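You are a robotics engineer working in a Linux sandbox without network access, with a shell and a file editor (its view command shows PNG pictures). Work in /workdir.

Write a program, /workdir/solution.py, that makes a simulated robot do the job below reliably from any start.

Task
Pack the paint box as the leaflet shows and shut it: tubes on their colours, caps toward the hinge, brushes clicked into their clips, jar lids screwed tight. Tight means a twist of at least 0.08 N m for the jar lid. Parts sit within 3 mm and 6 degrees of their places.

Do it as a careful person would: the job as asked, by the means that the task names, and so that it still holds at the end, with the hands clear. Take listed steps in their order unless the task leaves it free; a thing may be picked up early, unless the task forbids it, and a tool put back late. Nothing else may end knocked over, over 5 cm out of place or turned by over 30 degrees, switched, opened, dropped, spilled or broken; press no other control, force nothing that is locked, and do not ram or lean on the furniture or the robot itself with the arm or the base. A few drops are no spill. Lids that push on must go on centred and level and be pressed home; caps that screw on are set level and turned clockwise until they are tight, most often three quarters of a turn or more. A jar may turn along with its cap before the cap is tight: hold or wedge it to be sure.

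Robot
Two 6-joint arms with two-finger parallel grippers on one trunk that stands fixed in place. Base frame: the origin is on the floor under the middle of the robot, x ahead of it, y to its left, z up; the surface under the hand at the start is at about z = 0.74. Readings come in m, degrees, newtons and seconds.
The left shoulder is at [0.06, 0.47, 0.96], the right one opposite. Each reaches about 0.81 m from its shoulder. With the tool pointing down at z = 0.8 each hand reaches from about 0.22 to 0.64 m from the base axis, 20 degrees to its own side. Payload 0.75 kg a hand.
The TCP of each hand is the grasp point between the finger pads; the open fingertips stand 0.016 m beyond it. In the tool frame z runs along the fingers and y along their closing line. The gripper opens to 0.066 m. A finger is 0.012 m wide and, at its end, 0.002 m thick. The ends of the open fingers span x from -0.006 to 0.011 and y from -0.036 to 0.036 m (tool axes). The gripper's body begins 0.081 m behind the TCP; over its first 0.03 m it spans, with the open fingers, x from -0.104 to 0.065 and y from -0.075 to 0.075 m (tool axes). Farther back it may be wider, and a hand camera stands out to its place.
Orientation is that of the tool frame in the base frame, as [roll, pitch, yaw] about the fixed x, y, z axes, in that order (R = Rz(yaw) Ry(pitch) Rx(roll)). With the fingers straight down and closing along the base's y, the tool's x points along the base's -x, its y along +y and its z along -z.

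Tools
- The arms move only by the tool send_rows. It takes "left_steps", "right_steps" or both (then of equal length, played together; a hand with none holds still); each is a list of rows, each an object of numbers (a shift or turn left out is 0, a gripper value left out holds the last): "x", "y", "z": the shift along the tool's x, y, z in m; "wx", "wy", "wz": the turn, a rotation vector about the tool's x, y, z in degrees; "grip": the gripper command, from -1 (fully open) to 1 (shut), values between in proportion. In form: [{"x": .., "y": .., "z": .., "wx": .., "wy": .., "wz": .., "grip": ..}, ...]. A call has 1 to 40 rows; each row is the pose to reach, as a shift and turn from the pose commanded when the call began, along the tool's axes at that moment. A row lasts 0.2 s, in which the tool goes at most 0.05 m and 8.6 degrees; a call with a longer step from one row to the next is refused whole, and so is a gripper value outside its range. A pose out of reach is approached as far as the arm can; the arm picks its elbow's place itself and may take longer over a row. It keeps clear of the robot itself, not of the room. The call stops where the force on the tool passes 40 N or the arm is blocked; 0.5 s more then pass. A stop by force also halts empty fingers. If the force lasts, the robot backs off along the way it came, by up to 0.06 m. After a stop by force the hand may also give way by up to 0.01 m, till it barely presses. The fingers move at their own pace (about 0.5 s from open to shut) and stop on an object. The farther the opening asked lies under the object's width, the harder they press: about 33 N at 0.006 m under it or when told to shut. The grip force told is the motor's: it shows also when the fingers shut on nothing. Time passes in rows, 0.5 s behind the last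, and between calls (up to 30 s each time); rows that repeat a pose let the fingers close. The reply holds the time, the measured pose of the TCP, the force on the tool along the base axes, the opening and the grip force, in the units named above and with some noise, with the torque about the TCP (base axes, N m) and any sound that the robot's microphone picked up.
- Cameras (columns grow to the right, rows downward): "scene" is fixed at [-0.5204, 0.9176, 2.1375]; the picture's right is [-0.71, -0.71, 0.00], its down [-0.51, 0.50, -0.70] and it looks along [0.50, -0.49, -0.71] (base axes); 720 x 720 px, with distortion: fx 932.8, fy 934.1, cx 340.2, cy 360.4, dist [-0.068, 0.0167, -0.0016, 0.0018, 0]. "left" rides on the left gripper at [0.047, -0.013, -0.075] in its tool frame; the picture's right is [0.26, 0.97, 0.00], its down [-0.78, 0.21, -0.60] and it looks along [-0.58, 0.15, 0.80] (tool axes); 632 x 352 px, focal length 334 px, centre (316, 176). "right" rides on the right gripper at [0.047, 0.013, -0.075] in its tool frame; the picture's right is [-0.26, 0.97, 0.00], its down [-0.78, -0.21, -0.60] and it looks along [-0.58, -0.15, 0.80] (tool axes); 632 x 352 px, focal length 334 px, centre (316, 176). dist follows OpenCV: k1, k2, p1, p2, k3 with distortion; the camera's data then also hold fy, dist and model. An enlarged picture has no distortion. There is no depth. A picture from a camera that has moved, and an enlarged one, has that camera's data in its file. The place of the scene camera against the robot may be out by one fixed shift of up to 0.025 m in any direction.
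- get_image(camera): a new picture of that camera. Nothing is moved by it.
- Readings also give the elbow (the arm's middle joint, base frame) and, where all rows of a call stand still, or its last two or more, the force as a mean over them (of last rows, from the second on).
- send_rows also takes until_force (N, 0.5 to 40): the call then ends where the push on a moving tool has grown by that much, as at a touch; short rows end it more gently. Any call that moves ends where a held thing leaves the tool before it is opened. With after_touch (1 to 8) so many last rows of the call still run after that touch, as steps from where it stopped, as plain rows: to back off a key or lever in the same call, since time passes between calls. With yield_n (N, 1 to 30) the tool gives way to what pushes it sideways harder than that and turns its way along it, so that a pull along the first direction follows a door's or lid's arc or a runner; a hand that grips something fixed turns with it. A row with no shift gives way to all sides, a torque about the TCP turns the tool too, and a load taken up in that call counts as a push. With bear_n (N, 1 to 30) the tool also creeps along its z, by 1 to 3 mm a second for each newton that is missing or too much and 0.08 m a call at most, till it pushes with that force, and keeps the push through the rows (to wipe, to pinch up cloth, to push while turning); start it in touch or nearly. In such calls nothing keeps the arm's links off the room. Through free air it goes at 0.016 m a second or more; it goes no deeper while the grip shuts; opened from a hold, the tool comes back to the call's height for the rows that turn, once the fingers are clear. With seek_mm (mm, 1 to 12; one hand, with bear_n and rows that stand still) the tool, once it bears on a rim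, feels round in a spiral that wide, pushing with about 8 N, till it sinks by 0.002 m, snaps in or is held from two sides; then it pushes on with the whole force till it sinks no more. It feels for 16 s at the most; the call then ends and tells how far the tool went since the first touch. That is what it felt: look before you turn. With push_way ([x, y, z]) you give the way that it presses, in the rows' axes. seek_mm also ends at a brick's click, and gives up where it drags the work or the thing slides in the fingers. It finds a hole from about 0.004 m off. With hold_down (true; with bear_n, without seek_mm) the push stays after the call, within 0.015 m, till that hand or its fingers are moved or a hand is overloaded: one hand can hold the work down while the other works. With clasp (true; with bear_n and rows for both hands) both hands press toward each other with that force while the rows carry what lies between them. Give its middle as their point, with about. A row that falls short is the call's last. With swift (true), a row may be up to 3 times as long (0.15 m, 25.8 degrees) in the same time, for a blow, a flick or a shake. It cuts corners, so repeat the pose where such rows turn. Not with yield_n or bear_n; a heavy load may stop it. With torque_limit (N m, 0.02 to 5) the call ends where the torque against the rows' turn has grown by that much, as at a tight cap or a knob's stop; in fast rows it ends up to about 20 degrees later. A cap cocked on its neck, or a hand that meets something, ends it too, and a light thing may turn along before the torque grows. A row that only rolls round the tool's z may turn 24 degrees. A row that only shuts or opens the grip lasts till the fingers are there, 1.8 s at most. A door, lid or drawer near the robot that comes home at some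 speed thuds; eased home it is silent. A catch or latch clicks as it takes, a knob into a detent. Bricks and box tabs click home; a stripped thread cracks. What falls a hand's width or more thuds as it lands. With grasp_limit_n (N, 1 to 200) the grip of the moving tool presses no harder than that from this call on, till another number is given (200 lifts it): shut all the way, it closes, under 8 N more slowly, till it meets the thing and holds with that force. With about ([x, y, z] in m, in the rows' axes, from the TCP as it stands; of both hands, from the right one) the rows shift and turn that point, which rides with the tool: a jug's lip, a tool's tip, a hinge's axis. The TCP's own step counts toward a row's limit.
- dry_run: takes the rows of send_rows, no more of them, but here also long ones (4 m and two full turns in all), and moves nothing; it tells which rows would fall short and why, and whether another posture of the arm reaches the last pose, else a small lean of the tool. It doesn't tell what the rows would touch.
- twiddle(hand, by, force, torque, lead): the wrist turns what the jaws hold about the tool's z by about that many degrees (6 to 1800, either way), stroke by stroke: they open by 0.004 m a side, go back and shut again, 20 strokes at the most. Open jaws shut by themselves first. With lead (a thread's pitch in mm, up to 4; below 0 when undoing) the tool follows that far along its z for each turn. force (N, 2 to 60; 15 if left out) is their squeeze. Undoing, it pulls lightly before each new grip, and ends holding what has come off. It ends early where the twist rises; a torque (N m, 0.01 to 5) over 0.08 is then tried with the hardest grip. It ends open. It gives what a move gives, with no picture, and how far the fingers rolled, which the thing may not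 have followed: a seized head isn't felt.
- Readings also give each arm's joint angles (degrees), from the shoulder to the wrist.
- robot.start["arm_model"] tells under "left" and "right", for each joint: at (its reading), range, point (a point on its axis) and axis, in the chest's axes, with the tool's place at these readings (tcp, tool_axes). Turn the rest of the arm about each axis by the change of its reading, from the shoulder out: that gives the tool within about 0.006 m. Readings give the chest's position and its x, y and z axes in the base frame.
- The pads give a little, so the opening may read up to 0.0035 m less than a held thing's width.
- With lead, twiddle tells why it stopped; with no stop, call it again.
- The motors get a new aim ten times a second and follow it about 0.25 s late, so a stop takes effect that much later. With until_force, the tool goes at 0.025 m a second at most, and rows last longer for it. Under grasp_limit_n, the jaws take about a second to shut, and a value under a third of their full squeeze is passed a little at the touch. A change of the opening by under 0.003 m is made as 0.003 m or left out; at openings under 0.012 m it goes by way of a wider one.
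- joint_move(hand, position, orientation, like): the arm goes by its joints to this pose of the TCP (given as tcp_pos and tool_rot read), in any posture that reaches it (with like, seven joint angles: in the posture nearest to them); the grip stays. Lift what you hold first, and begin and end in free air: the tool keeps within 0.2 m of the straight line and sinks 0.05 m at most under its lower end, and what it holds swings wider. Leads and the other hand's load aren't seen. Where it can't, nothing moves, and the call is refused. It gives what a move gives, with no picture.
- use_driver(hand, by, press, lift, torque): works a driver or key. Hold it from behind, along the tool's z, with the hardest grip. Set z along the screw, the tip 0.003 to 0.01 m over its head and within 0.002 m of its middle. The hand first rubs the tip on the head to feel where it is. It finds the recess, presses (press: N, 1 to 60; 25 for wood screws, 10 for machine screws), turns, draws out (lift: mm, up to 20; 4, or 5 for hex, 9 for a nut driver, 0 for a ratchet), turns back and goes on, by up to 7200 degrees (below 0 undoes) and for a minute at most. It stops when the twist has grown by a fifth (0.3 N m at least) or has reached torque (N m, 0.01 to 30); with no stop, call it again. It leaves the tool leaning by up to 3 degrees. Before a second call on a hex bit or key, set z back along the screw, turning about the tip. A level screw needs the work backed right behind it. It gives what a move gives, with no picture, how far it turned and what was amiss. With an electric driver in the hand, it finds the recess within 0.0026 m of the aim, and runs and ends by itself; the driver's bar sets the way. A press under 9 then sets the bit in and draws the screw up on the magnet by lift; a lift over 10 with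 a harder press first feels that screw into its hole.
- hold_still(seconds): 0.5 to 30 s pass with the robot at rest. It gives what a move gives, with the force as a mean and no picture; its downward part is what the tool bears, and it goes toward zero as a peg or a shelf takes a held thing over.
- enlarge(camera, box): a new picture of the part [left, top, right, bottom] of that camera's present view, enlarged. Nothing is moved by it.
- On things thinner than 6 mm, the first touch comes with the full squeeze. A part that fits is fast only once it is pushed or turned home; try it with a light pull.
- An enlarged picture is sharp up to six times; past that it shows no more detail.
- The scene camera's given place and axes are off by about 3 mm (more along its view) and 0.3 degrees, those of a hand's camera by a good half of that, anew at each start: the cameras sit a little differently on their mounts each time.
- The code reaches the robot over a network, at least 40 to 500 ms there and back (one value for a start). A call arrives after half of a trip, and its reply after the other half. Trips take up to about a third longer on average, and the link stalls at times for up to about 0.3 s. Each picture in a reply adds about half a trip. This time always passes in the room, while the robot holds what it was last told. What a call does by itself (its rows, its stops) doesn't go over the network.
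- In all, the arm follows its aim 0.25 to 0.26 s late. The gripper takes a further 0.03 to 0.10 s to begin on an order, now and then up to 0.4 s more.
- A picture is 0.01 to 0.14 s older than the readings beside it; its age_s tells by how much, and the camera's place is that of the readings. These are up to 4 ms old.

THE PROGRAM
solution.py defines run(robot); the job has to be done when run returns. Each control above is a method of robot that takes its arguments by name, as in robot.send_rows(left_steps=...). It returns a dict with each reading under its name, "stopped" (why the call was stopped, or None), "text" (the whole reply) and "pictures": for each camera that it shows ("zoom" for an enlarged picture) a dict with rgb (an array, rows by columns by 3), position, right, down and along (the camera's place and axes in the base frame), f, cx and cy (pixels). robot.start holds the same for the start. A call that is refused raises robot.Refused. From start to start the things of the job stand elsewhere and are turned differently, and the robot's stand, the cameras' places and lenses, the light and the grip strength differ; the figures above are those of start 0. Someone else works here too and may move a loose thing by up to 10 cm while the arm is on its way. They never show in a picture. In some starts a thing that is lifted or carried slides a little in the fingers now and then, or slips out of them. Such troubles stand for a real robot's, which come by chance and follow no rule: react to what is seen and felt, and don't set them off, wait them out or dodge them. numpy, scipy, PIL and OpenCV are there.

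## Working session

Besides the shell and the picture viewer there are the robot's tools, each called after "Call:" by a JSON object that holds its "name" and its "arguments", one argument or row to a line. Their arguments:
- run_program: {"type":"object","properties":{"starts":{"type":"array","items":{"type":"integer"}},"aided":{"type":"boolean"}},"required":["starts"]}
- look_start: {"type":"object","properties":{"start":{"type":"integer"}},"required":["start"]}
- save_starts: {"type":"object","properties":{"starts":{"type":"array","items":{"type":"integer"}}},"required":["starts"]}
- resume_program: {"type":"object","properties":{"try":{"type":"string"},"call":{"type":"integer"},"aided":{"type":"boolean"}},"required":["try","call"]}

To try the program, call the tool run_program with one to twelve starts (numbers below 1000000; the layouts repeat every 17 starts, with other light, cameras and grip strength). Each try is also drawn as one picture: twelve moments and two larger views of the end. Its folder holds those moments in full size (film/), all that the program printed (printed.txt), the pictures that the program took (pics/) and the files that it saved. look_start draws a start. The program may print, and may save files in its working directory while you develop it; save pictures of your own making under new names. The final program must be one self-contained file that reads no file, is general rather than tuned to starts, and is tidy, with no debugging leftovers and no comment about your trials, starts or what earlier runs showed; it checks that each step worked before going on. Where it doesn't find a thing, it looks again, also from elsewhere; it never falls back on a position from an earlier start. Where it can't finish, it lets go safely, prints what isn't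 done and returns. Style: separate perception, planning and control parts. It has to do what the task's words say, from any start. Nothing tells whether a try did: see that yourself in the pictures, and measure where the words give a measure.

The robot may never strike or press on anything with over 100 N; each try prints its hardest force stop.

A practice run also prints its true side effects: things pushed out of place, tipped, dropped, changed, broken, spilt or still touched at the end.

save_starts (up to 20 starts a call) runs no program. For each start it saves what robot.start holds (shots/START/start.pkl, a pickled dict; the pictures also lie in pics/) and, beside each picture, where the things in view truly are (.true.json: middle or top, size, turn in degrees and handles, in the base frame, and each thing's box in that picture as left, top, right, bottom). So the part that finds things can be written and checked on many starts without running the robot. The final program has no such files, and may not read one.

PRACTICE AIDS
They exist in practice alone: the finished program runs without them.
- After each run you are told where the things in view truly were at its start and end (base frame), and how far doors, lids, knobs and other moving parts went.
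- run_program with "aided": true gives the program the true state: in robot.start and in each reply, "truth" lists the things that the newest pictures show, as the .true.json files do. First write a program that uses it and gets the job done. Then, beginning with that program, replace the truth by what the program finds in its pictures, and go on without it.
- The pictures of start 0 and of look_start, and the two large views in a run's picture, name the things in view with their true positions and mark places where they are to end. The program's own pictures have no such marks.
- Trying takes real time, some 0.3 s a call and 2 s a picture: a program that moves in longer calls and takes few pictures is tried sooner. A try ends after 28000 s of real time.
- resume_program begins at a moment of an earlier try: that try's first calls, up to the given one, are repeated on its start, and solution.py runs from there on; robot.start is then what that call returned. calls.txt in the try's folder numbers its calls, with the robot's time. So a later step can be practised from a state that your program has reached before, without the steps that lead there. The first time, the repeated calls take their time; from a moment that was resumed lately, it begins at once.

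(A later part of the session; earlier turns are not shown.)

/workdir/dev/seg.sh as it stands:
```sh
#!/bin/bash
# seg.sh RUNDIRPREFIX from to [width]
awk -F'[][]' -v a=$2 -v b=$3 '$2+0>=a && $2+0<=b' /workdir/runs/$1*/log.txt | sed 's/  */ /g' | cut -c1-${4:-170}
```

```bash
cd /workdir && for r in 029_start12 029_start0; do grep -A1 "lowered True" runs/$r/log.txt | grep grip | head -8 | tr -s ' ' | tr '\n' ';'; echo; done; dev/seg.sh 029_start12 436 516 | grep -e held -e lower -e snap -e take -e 'ok '; dev/seg.sh 029_start0 581 612 | grep -e held -e lower -e snap -e take;  dev/seg.sh 029_start0 865 895 | grep -e held -e lower -e snap -e take; dev/seg.sh 029_start0 1303 1345 | grep -v settled
```

```text
[67] grip 24.7 -> 21.3;[170] grip 24.7 -> 24.6;[209] grip 25.0 -> 24.9;[231] grip 25.0 -> 24.3;[255] grip 24.7 -> 24.6;[280] grip 25.0 -> 24.0;[459] grip 14.0 -> 14.1;[487] grip 15.8 -> 15.9;
[177] grip 24.8 -> 21.7;[200] grip 24.8 -> 23.2;[224] grip 25.0 -> 24.5;[247] grip 24.8 -> 23.8;[276] grip 25.0 -> 22.7;[389] grip 24.5 -> 22.7;[1328] grip 17.5 -> 17.5;[2165] grip 54.3 -> 54.2;
[436] take red brush right [ 397.1 -202.3 755.5] tilt 28 [28. 46. 81. 21. 74. 6.]
[438] ok red brush sup 0.98 n 129 col 0.88 sh 0.55 [ 395.3 -199.1 755.5] err [-1.7 -0.1 -0.5 0.1]
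[442] ok red brush sup 0.97 n 208 col 0.87 sh 0.65 [ 395.4 -199.1 755.5] err [-1.6 -0.1 -0.5 -0. ]
[449] held 1.00 42 [ 0.1 -0.2 -0. 0. 0. -0.1] est [-0.7 -0.1 44.6 0.2] true [ 0.3 0.2 45.5 0. ] tilt 1
[453] held 1.00 36 [-0.1 -0. 0. 0. -0. -0. ] est [ 0.2 1.3 17.9 -0.3] true [ 0.3 1.2 19.5 -1. ] tilt 0
[457] ! send_rows ['heard: snap']
[458] lowered True [ 0.1 -0.1 -1.2]
[462] ok red brush sup 0.59 n 98 col 0.43 sh 0.55 [395.9 110.3 764.5] err [-0.4 0.4 -0.5 -0.3]
[462] take blue brush right [ 386.6 -135.7 756.5] tilt 28 [35. 51. 72. 23. 77. 14.]
[464] ok blue brush sup 0.65 n 92 col 0.52 sh 0.47 [ 364.3 -136.4 756.5] err [-0.9 -0.2 0.5 -0.1]
[468] ok blue brush sup 0.96 n 213 col 0.70 sh 0.66 [ 384.6 -133.1 756.5] err [-1.4 -0.1 0.5 -0. ]
[476] held 0.99 80 [-0.4 -0.2 0. -0. -0. 0.2] est [ 0.1 -0.4 43.7 -0. ] true [ 1.2 0.1 44.5 -1. ] tilt 2
[480] held 0.99 73 [-0.1 -0. 0. 0. -0. -0. ] est [-0.3 1.3 19.8 -0.3] true [ 0.3 1.2 20.5 -1. ] tilt 1
[485] ! send_rows ['heard: snap']
[486] lowered True [ 0.3 -0.2 -0.8]
[490] ok blue brush sup 0.75 n 65 col 0.57 sh 0.61 [426.3 109.3 765.5] err [-0.6 0.4 -0.5 -0.3]
[490] take black brush right [ 391.6 -169. 757.5] tilt 36 [31. 55. 66. 23. 88. 11.]
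[492] ok black brush sup 0.83 n 127 col 0.47 sh 0.59 [ 390.6 -166.3 757.5] err [-1.9 -0.5 0.5 0.2]
[495] ok black brush sup 0.87 n 176 col 0.45 sh 0.65 [ 400.3 -164.5 757.4] err [-2.3 -0.2 0.5 -0. ]
[501] held 0.99 90 [-0.5 -0.3 0. 0. 0. -0.4] est [ 0.5 -0.1 43.7 0.7] true [ 1.2 0.2 44.5 0. ] tilt 1
[505] held 0.96 77 [-0. 0. 0. 0. 0. -0.3] est [ 0.1 0.2 18.1 0.1] true [ 0.2 0.2 18.5 -1. ] tilt 1
[511] ! send_rows ['heard: snap']
[512] lowered True [-0.1 0.3 -0.9]
[516] ok black brush sup 0.59 n 99 col 0.18 sh 0.61 [456.3 108.3 766.5] err [-1.1 -0.1 0.5 -0.1]
[516] take tin right [ 413. -339.5 759. ] tilt 0 [ 20. 25. 114. 0. 41. 34.]
[581] take red brush right [ 433. -256.8 755.5] tilt 15 [26. 42. 86. 7. 66. 23.]
[593] held 0.92 99 [-0.4 0.1 -0. -0. -0. 0.2] est [ 1. -2.2 44.9 -0.2] true [ 2.4 -2.2 46.5 0. ] tilt 0
[597] held 1.00 98 [ 0. -0.2 -0. 0. -0. -0.2] est [-1. -0.6 17.8 0.1] true [ 0.4 -0.3 18.5 0. ] tilt 0
[601] lowered False [3.4 3.6 5.2]
[603] held 1.00 102 [-0.5 -0.1 -0. -0. -0. 0.2] est [ 1.5 -1. 19.7 -0.2] true [ 2.4 -1.2 21.5 -1. ] tilt 0
[611] lowered False [-0.3 -3.4 -6.6]
[865] take blue brush right [ 435.7 -199.9 756.5] tilt 17 [29. 44. 81. 16. 65. 20.]
[877] held 0.93 143 [-0.7 -0.1 -0. -0. -0. 0.1] est [ 2.8 -4.1 41.2 -0. ] true [ 3.9 -3.2 42.5 0. ] tilt 0
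[881] held 0.92 145 [ 0. -0.1 0. 0. -0. -0.1] est [ 1.6 -0.7 16.8 -0. ] true [ 2.9 -0.2 18.5 0. ] tilt 0
[891] lowered False [ 0.7 -3.6 -13. ]
[893] held 0.97 117 [ 4.5 -0.5 -8.2 -0. 0.5 0. ] est [-4.6 -2.4 29.2 0.2] true [-6.1 -2.4 33.5 0. ] tilt 30
[1303] boxfit left 0.96 651 [-0.6 -0.3 -0.8 0.1 0. -0.1] err [ 2.6 -2.4 -0.8 -0.3]
[1303] surveyed edge 228.0 box [367.4 14. ] white tube:3 yellow tube:3 orange tube:3 red tube:3 purple tube:3 blue tube:3 green tube:3 red brush:3 blue brush:3 black brus
[1303] take black brush right [ 435.2 -234.7 757.5] tilt 17 [ 32. 45. 79. 1. 73. -148.]
[1306] ok black brush sup 0.67 n 161 col 0.38 sh 0.62 [ 437.8 -228.9 757.5] err [ 3.7 -2.8 0.5 -0.4]
[1309] ok black brush sup 0.80 n 217 col 0.41 sh 0.66 [ 437.3 -228.5 757.4] err [ 5.3 -2.5 0.5 -0.4]
[1312] grip 0.0 -> 9.5
[1315] boxfit None 0.93 486 [ 3.3 -2.4 1.2 -0.3 -0.5 -0.1] err [ 0.3 -6.1 1.2 -0.3]
[1316] boxfit right 0.84 284 [-0.8 0.4 0.7 -0.1 -0. 0.1] err [ 3.2 -2. 0.7 -0.1]
[1316] held 0.99 122 [-1.4 0.3 -0. 0. -0.1 -0. ] est [ 1. -2.3 40.4 -0.1] true [-0.6 -1.3 40.5 0. ] tilt 20
[1320] boxfit right 0.90 235 [ 0. 0. 0.3 -0.1 -0.1 0.1] err [ 2.9 -2.5 0.3 -0.1]
[1320] held 1.00 105 [ 0.2 0.1 0. -0. -0. -0.2] est [-0.1 -0.6 16.1 0.3] true [-1.6 0.7 16.5 0. ] tilt 20
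[1326] ! send_rows ['heard: snap']
[1327] lowered True [-0.2 -1.2 -0.7]
[1328] grip 17.5 -> 17.5
[1331] boxfit right 0.93 385 [-0. -0.2 -0.1 -0.1 -0. 0. ] err [ 2.7 -2.4 -0.1 -0.1]
[1331] ok black brush sup 0.74 n 115 col 0.49 sh 0.60 [447.3 33.3 766.5] err [ 1.2 -12.9 -0.5 -0.6]
[1331] packed black brush False [10.7 -0.7 -0. -0.4] true [0.4 0.7 0.5 0. ] tilt 15
[1331] ===== pack black brush 1 t=2039 real=2556
[1331] take black brush left [447.2 29.1 766.5] tilt 8 [-51. 57. 51. 7. 67. 38.]
[1334] boxfit left 0.96 564 [-0.1 0.4 0.4 0. 0.1 -0. ] err [ 3.3 -2.4 0.4 -0.2]
[1334] NO black brush sup 0.43 n 126 col 0.54 sh 0.70 [447.4 22.1 766.3] err [ 1.4 -19.9 -0.7 -0.5]
[1334] ok black brush sup 0.52 n 96 col 0.55 sh 0.58 [448.4 37.7 764.9] err [ 2.2 -1.2 -1.1 -0.5]
[1338] boxfit left 0.96 411 [-0.3 0.1 0.2 0. 0.1 -0.1] err [ 3.1 -2.1 0.2 -0.2]
[1338] ok black brush sup 0.46 n 133 col 0.53 sh 0.66 [447.8 36.1 766.5] err [ 2. -0.4 -0.5 -0.3]
[1342] grip 0.0 -> 9.5
[1345] boxfit None 0.69 410 [ 6.4 -1.1 0.2 1. -0.8 -0.8] err [ 5.8 -11. -5.8 -1.9]
[1345] boxfit None 0.69 398 [-7.7 -9.8 0.1 0.8 -0.7 2.9] err [ 6. -11.2 -5.9 -2.2]
```

```bash
cd /workdir; ls; wc -l src/*.py dev/*.py
```

```text
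dev
pics
runs
shots
solution.py
src
start0
tmp
   160 src/00_geometry.py
   187 src/10_shapes.py
   275 src/20_vision.py
   120 src/25_things.py
   428 src/30_world.py
   118 src/40_plan.py
   378 src/45_ways.py
   221 src/50_control.py
   466 src/60_job.py
    33 dev/base.py
    95 dev/dbg.py
    10 dev/e1.py
    22 dev/e2.py
    24 dev/e3.py
    25 dev/e4.py
    13 dev/e5.py
    23 dev/e6.py
     8 dev/ed.py
    58 dev/fingerfit.py
   108 dev/fitbox.py
    25 dev/kfit.py
    16 dev/lagfit.py
    11 dev/lay.py
    85 dev/lib0.py
    21 dev/meas.py
    13 dev/mont.py
   156 dev/p1.py
   232 dev/p2.py
     5 dev/p3.py
    87 dev/p4.py
    12 dev/plot.py
    23 dev/plotlay.py
     5 dev/r0.py
    10 dev/r1.py
     8 dev/r2.py
    41 dev/replay.py
     5 dev/res.py
    27 dev/show.py
    21 dev/sum.py
     4 dev/t1.py
    19 dev/t10.py
    19 dev/t2.py
    28 dev/t3.py
    18 dev/t4.py
    32 dev/t5.py
     8 dev/t6.py
    21 dev/t7.py
    22 dev/t8.py
    14 dev/t9.py
    25 dev/t_search.py
    24 dev/util.py
    13 dev/x1.py
    21 dev/x2.py
    17 dev/x3.py
    39 dev/x4.py
    44 dev/x5.py
    78 dev/x_arm.py
    84 dev/x_plan.py
  4105 total
```

```bash
cd /workdir; cat src/00_geometry.py src/10_shapes.py
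```

```text
"""Packs the paint box as its leaflet shows and shuts it.

Lengths are in millimetres and angles in degrees; a pose is a 4 x 4 matrix in the base frame.
The file has five parts: geometry and shapes, perception, planning, control, and the job.
"""
import contextlib
import copy
import dataclasses
import functools
import heapq
import itertools
import math
from dataclasses import dataclass

import cv2
import numpy as np
from scipy import ndimage
from scipy.spatial import ConvexHull
from scipy.spatial.transform import Rotation

# ======================================================================================
# Geometry
# ======================================================================================

X, Y, Z = np.eye(3)
DOWN = np.diag([-1.0, 1.0, -1.0])
TABLE = 740.0
SIDES = ("left", "right")
OUTWARD = {"left": 1, "right": -1}


class Trouble(Exception):
    """A step did not work; it may be tried anew after a fresh look."""


def turn(vector):
    """The rotation matrix of a rotation vector."""
    return cv2.Rodrigues(np.radians(np.asarray(vector, float)))[0]


def turn_of(rotation):
    """The rotation vector of a rotation matrix."""
    return Rotation.from_matrix(rotation[:3, :3]).as_rotvec(degrees=True)


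def pose(place=(0, 0, 0), rotation=None):
    result = np.eye(4)
    result[:3, 3] = place
    if rotation is not None:
        result[:3, :3] = rotation
    return result


def level_pose(x, y, z, yaw):
    return pose((x, y, z), turn(Z * yaw))


HALF_TURN = level_pose(0, 0, 0, 180)


def yaw_of(frame):
    return math.degrees(math.atan2(frame[1, 0] - frame[0, 1], frame[0, 0] + frame[1, 1]))


def inverse(frame):
    return pose(-frame[:3, :3].T @ frame[:3, 3], frame[:3, :3].T)


def apply(frame, points):
    return np.asarray(points, float) @ frame[:3, :3].T + frame[:3, 3]


def shifted(frame, shift):
    return pose(frame[:3, 3] + shift, frame[:3, :3])


def motion(six):
    """The pose of a shift and a rotation vector."""
    return pose(six[:3], turn(six[3:]))


def six_of(frame):
    return np.r_[frame[:3, 3], turn_of(frame)]


def between(start, end, share):
    return start @ motion(six_of(inverse(start) @ end) * share)


def gap(first, second):
    """Distance and angle between two poses."""
    six = six_of(inverse(first) @ second)
    return norm(six[:3]), norm(six[3:])


def grid(*axes):
    return np.stack(np.meshgrid(*axes, indexing="ij"), -1).reshape(-1, len(axes))


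def first_of(entry):
    return entry[0]


def norm(vectors):
    return np.linalg.norm(vectors, axis=-1)


def unit(vectors):
    return vectors / np.maximum(norm(vectors), 1e-12)[..., None]


def wrap(angle, period=360.0):
    return (angle + period / 2) % period - period / 2


def angle_between(first, second):
    return math.degrees(math.acos(np.clip(unit(first) @ unit(second), -1, 1)))


SHOULDER = {"left": np.array([60.0, 470.0, 960.0]), "right": np.array([60.0, -470.0, 960.0])}
UPPER_ARM = np.array([60.0, 0.0, 300.0])
FOREARM = 300.0
HAND_LENGTH = 200.0
JOINT_LOW = np.array([-170.0, -60.0, 22.0, -115.0, 14.0, -168.0])
JOINT_HIGH = np.array([170.0, 68.5, 165.0, 115.0, 121.0, 168.0])


def arm_frames(side, joints):
    """Elbow, wrist and tool pose at joints (swing, shoulder, elbow, roll, pitch, spin)."""
    upper = turn(Z * joints[0]) @ turn(Y * joints[1])
    fore = upper @ turn(Y * joints[2])
    hand = fore @ turn(Z * joints[3]) @ turn(Y * joints[4]) @ turn(Z * joints[5])
    elbow = SHOULDER[side] + upper @ UPPER_ARM
    wrist = elbow + fore[:, 2] * FOREARM
    return elbow, wrist, pose(wrist + hand[:, 2] * HAND_LENGTH, hand)


def tool_at(side, joints):
    return arm_frames(side, joints)[2]


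def joints_at(side, tool):
    """The elbow-up joints for a tool pose; the arm is stretched if the pose is too far."""
    wrist = tool[:3, 3] - tool[:3, 2] * HAND_LENGTH - SHOULDER[side]
    upper, offset = norm(UPPER_ARM), math.atan2(UPPER_ARM[0], UPPER_ARM[2])
    cosine = (wrist @ wrist - upper ** 2 - FOREARM ** 2) / (2 * upper * FOREARM)
    bend = math.acos(min(1.0, max(-1.0, cosine)))
    lean = math.atan2(math.hypot(wrist[0], wrist[1]), wrist[2])
    lean -= math.atan2(FOREARM * math.sin(bend), upper + FOREARM * math.cos(bend))
    arm = np.degrees([math.atan2(wrist[1], wrist[0]), lean - offset, bend + offset])
    hand = (turn(Z * arm[0]) @ turn(Y * (arm[1] + arm[2]))).T @ tool[:3, :3]
    return np.r_[arm, np.degrees([math.atan2(hand[1, 2], hand[0, 2]),
                                  math.acos(min(1.0, max(-1.0, hand[2, 2]))),
                                  math.atan2(hand[2, 1], -hand[2, 0])])]


def joint_room(joints):
    """Degrees left to the nearest limit of the working range; negative outside it."""
    return min((joints - JOINT_LOW).min(), (JOINT_HIGH - joints).min())


# ======================================================================================
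# Shapes. The box's own frame lies under its middle: x toward the jars, y toward the hinge.
# A part's own frame lies in its middle; a tube's cap is at +y, a brush's bristles are at +x.
# ======================================================================================

COLOURS = {
    "table": (99, 121, 147), "wood": (200, 168, 126), "floor": (155, 127, 94), "brass": (145, 102, 32),
    "brown": (85, 58, 42), "white": (195, 195, 195), "yellow": (198, 172, 48), "orange": (188, 106, 44),
    "red": (168, 56, 52), "purple": (99, 60, 144), "blue": (56, 80, 168), "green": (49, 118, 81),
    "black": (54, 56, 59), "metal": (145, 145, 145), "amber": (152, 94, 41), "cream": (229, 214, 155),
    "teal": (38, 74, 86), "bristle": (198, 180, 143), "paper": (222, 222, 222), "print": (190, 190, 190)}
TUBE_COLOURS = ("white", "yellow", "orange", "red", "purple", "blue", "green")
BRUSH_RADIUS = {"red": 3.5, "blue": 4.5, "black": 5.5}
SLOT_X = -125.0 + 33.0 * np.arange(7)
CLIP_X = (-67.0, 13.0)
CLIP_Y = 26.1 + 27.0 * np.arange(3)
POCKETS = ((117.0, -67.0, 17.6), (117.0, -14.0, 17.6), (117.0, 55.0, 25.6))
BOX_HALF = (148.0, 110.5)
FLOOR, RIM, POCKET_TOP, REST_HEIGHT = 8.0, 36.0, 19.0, 12.0
LID_TIGHT, THREAD_LENGTH, THREAD_PITCH = 41.8, 5.7, 3.0
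HINGE = np.array([0.0, 111.3, RIM])
COVER_OPEN = 105.0
PAD = np.array([3.2, 0.0, 16.0])
WIDE = 66.0


@dataclass(eq=False)
class Piece:
    """A convex piece of a thing, of one colour."""
    corners: np.ndarray
    colour: str


class Shape:
    """Convex pieces with their faces and edges."""

    def __init__(self, pieces):
        self.pieces = pieces
        planes, self.first_plane, edges = [], [], []
        for piece in pieces:
            hull = ConvexHull(piece.corners)
            self.first_plane.append(sum(map(len, planes)))
            planes.append(np.unique(hull.equations.round(5), axis=0))
            for face, neighbours in enumerate(hull.neighbors):
                for corner, other in enumerate(neighbours):
                    normals = hull.equations[[face, other], :3]
                    if other > face and normals[0] @ normals[1] < 0.99999:
                        edges.append(np.r_[piece.corners[np.delete(hull.simplices[face], corner)], normals])
        self.planes, self.edges = np.concatenate(planes).astype(np.float32), np.array(edges)
        self.piece_of_plane = np.repeat(np.arange(len(pieces)), [len(faces) for faces in planes])
        self.colours = np.array([list(COLOURS).index(piece.colour) for piece in pieces])
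        self.corners = np.concatenate([piece.corners for piece in pieces])
        self.half = np.abs(self.corners).max(0)
        self.radius = norm(self.corners).max()
        self.bounds = np.array([(piece.corners.min(0), piece.corners.max(0)) for piece in pieces])

    def cast(self, eye, rays):
        """How far each ray goes till it meets the shape, with the colour and the normal there."""
        slope = rays.astype(np.float32) @ self.planes[:, :3].T + np.float32(1e-12)
        far = -(self.planes[:, :3] @ eye.astype(np.float32) + self.planes[:, 3]) / slope
        entries = np.where(slope < 0, far, -np.inf)
        enter = np.maximum.reduceat(entries, self.first_plane, axis=1)
        leave = np.minimum.reduceat(np.where(slope > 0, far, np.inf), self.first_plane, axis=1)
        enter[(enter > leave) | (enter < 0)] = np.inf
        piece = enter.argmin(1)
        plane = np.where(self.piece_of_plane == piece[:, None], entries, -np.inf).argmax(1)
        return enter.min(1), self.colours[piece], self.planes[plane, :3]


def block(xs, ys, zs, colour):
    return Piece(np.array(list(itertools.product(xs, ys, zs)), float), colour)


def rounded_block(half_x, half_y, zs, bevels, colour):
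    """A block with bevelled upright edges and a bevel below and above."""
    corners = []
    for z, way, bevel in zip(zs, (1, -1), bevels):
        for sx, sy in itertools.product((-1, 1), (-1, 1)):
            corners += [(sx * half_x, sy * (half_y - 2), z + way * bevel),
                        (sx * (half_x - 2), sy * half_y, z + way * bevel),
                        (sx * (half_x - 2), sy * (half_y - 2), z)]
    return Piece(np.array(corners), colour)


def round_piece(axis, sections, colour, count=20):
    """A piece through elliptic sections (place along the axis, half width, half height)."""
    angles = np.arange(count) * 2 * np.pi / count
    rings = [np.insert(np.c_[width * np.cos(angles), height * np.sin(angles)], axis, at, axis=1)
             for at, width, height in sections]
    return Piece(np.concatenate(rings), colour)


def walls(x, y, half_x, half_y, thickness, zs):
    """Four walls round an opening."""
    outer_x, outer_y = half_x + thickness, half_y + thickness
    return [wall for s in (-1, 1) for wall in (
        block((x + s * half_x, x + s * outer_x), (y - outer_y, y + outer_y), zs, "wood"),
        block((x - outer_x, x + outer_x), (y + s * half_y, y + s * outer_y), zs, "wood"))]


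def tube_shape(colour):
    return Shape([block((-13.3, 13.3), (-49, -44), (-0.8, 0.8), "metal"),
                  round_piece(1, ((-44, 13.3, 1.0), (-38.7, 12.6, 2.5)), "white"),
                  round_piece(1, ((-38.7, 12.6, 2.5), (-10, 9.8, 8.4)), colour),
                  round_piece(1, ((-10, 9.8, 8.4), (-1.3, 9.5, 9.5)), "white"),
                  round_piece(1, ((-1.3, 9.5, 9.5), (30, 9.5, 9.5)), colour),
                  round_piece(1, ((30, 9.5, 9.5), (35, 4.5, 4.5)), "metal"),
                  round_piece(1, ((36.5, 7, 7), (49, 6, 6)), colour),
                  block((-4.5, 4.5), (6, 28.5), (8, 9.6), "print")])


def brush_shape(colour):
    r = BRUSH_RADIUS[colour]
    return Shape([round_piece(0, ((-105, 0.55 * r, 0.55 * r), (-52.5, r, r), (52.5, r, r)), colour, 16),
                  round_piece(0, ((52.5, r, r), (83, 0.9 * r, 0.9 * r)), "metal", 16),
                  round_piece(0, ((83, 0.85 * r, 0.85 * r), (105, 0.55 * r, 0.55 * r)), "bristle", 16)])


def cover_at(angle):
    """The pose of the box's lid in the box's frame."""
    return pose(HINGE, turn(-X * angle)) @ pose(-HINGE)


def moved_pieces(frame, pieces):
    return [Piece(apply(frame, piece.corners), piece.colour) for piece in pieces]


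JAR = Shape([rounded_block(17, 17, (-18, 8), (1.8, 1.8), "amber"),
             round_piece(2, ((8, 14, 14), (16.7, 14, 14), (18, 12.7, 12.7)), "amber", 32),
             round_piece(2, ((17, 11.3, 11.3), (18.1, 11.3, 11.3)), "cream", 32),
             block((-17.2, 17.2), (-12.5, 12.5), (-11, 3), "print"),
             block((-12.5, 12.5), (-17.2, 17.2), (-11, 3), "print")])
TIN = Shape([rounded_block(16.6, 24.8, (-19, 11), (1.6, 0), "teal"),
             rounded_block(16.8, 25, (11, 19), (0, 1.6), "metal"),
             block((-9.1, 9.1), (-18.2, 18.2), (18, 19.2), "paper"), block((-6, 6), (-16, 16), (18, 19.3), "print")])
LID = Shape([round_piece(2, ((-5, 17, 17), (4.3, 17, 17), (5, 16.3, 16.3)), "black", 32)])
REST = Shape([block((x - 5, x + 5), (-55, 55), (0, 12), "white") for x in (-40, 40)]
             + [block((x - 5, x + 5), (y - 5, y + 5), (12, 19), "white")
                for x in (-40, 40) for y in (-50, -16.7, 16.7, 50)] + [block((-35, 35), (-8, 8), (0, 4), "white")])
BOX_SOLID = (walls(0, 0, 140, 102.5, 8, (0, RIM))
             + [block((-140, 140), (-102.5, 102.5), (0, FLOOR), "floor"),
                block((-140, 89), (1.25, 6.25), (FLOOR, 22), "wood")]
             + [block((x + 15, x + 18), (-102.5, 1.25), (FLOOR, 17), "wood") for x in SLOT_X]
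             + [wall for x, y, half in POCKETS for wall in walls(x, y, 17.6, half, 3, (FLOOR, POCKET_TOP))]
             + [block((x - 4, x + 4), (y - r - 2.3, y + r + 2.3), (FLOOR, 23 + r), "brass")
                for x in CLIP_X for y, r in zip(CLIP_Y, BRUSH_RADIUS.values())]
             + [block((-48, 48), (-132, -110.5), (14, 24), "brown")])
BOX = Shape(BOX_SOLID
            + [block((x - 10, x + 10), (-84.9, -19.9), (FLOOR, 8.35), c) for x, c in zip(SLOT_X, TUBE_COLOURS)]
            + [block((x - 11, x + 11), (1.25, 6.25), (22, 22.4), c) for x, c in zip(SLOT_X, TUBE_COLOURS)]
            + [block((-53, -1), (y - 5, y + 5), (FLOOR, 8.35), c) for y, c in zip(CLIP_Y, BRUSH_RADIUS)])
COVER = Shape(walls(0, 0, 140, 102.5, 8, (RIM, 56))
              + [block((-148, 148), (-110.5, 110.5), (54, 60), "wood"),
                 block((-14, 14), (-122, -110.5), (44, 56), "brass")])
OPEN_BOX = Shape(BOX.pieces + moved_pieces(cover_at(COVER_OPEN), COVER.pieces))
BOX_HULL, COVER_HULL = (Shape([block((-148, 148), (-110.5, 110.5), zs, "wood")]) for zs in ((0, RIM), (RIM, 60)))
SHUT_BOX = Shape(BOX_SOLID[:4] + BOX_SOLID[-1:] + COVER.pieces)

# The straight outlines of a finger (outer edge, inner edge, tip) and the body behind them;
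# y counts outward from the pad.
FINGER_LINES = np.array([[(8.44, 1.97, 16), (18.99, 24.38, -36)], [(-1.51, -0.05, 16), (-21.22, 5.32, -40)],
                         [(8.44, -0.04, 16.14), (-1.51, -0.04, 16.14)]])
FINGER_ROOT = np.array([(x, y, z) for y in (6, 38) for x, z in ((18, -38), (24, -42), (27, -50), (28, -66), (-34, -66))]
                       + [(-21, 6, -38), (-21, 24, -38)], float)


@functools.lru_cache(maxsize=200)
def hand_balls(opening):
    """Balls (x, y, z, radius) that cover the hand, with a margin that grows away from the tips."""
    balls = []
    for up in (0, 3, 6, 10, 14, 19, 25, 32, 40, 48, 56, 68, 80):
        xs = np.linspace(-1.5 - 0.352 * up, np.interp(up, (0, 52, 64), (8.4, 19, 30)), 3)
        for spread in (0.095 * up, np.interp(up, (0, 52, 62), (2, 24.4, 38))):
            balls += [(x, s * (opening / 2 + spread), PAD[2] - up, 0.05 * up) for x in xs for s in (-1, 1)]
    balls += [(x, y, -89, 22) for x in (-20, 16) for y in (-61, -41, -20, 0, 20, 41, 61)]
    balls += [(50, y, -83, 22) for y in (-20, 0, 20)]
    balls += [(x, y, z, 24) for x in (-98, -76) for y in (-9, 9) for z in (-116, -130)]
    balls += [(-45, 0, -135, 28), (0, 0, -120, 40), (0, 0, -160, 40), (0, 0, -200, 40)]
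    return np.array(balls, float)


def arm_balls(side, joints, hand):
    """The hand's balls and those of the forearm, in the base frame."""
    elbow, wrist, tool = arm_frames(side, joints)
    forearm = np.c_[wrist + np.outer(np.linspace(0.1, 1, 8), elbow - wrist), np.full(8, 40.0)]
    return np.r_[np.c_[apply(tool, hand[:, :3]), hand[:, 3]], forearm]
```

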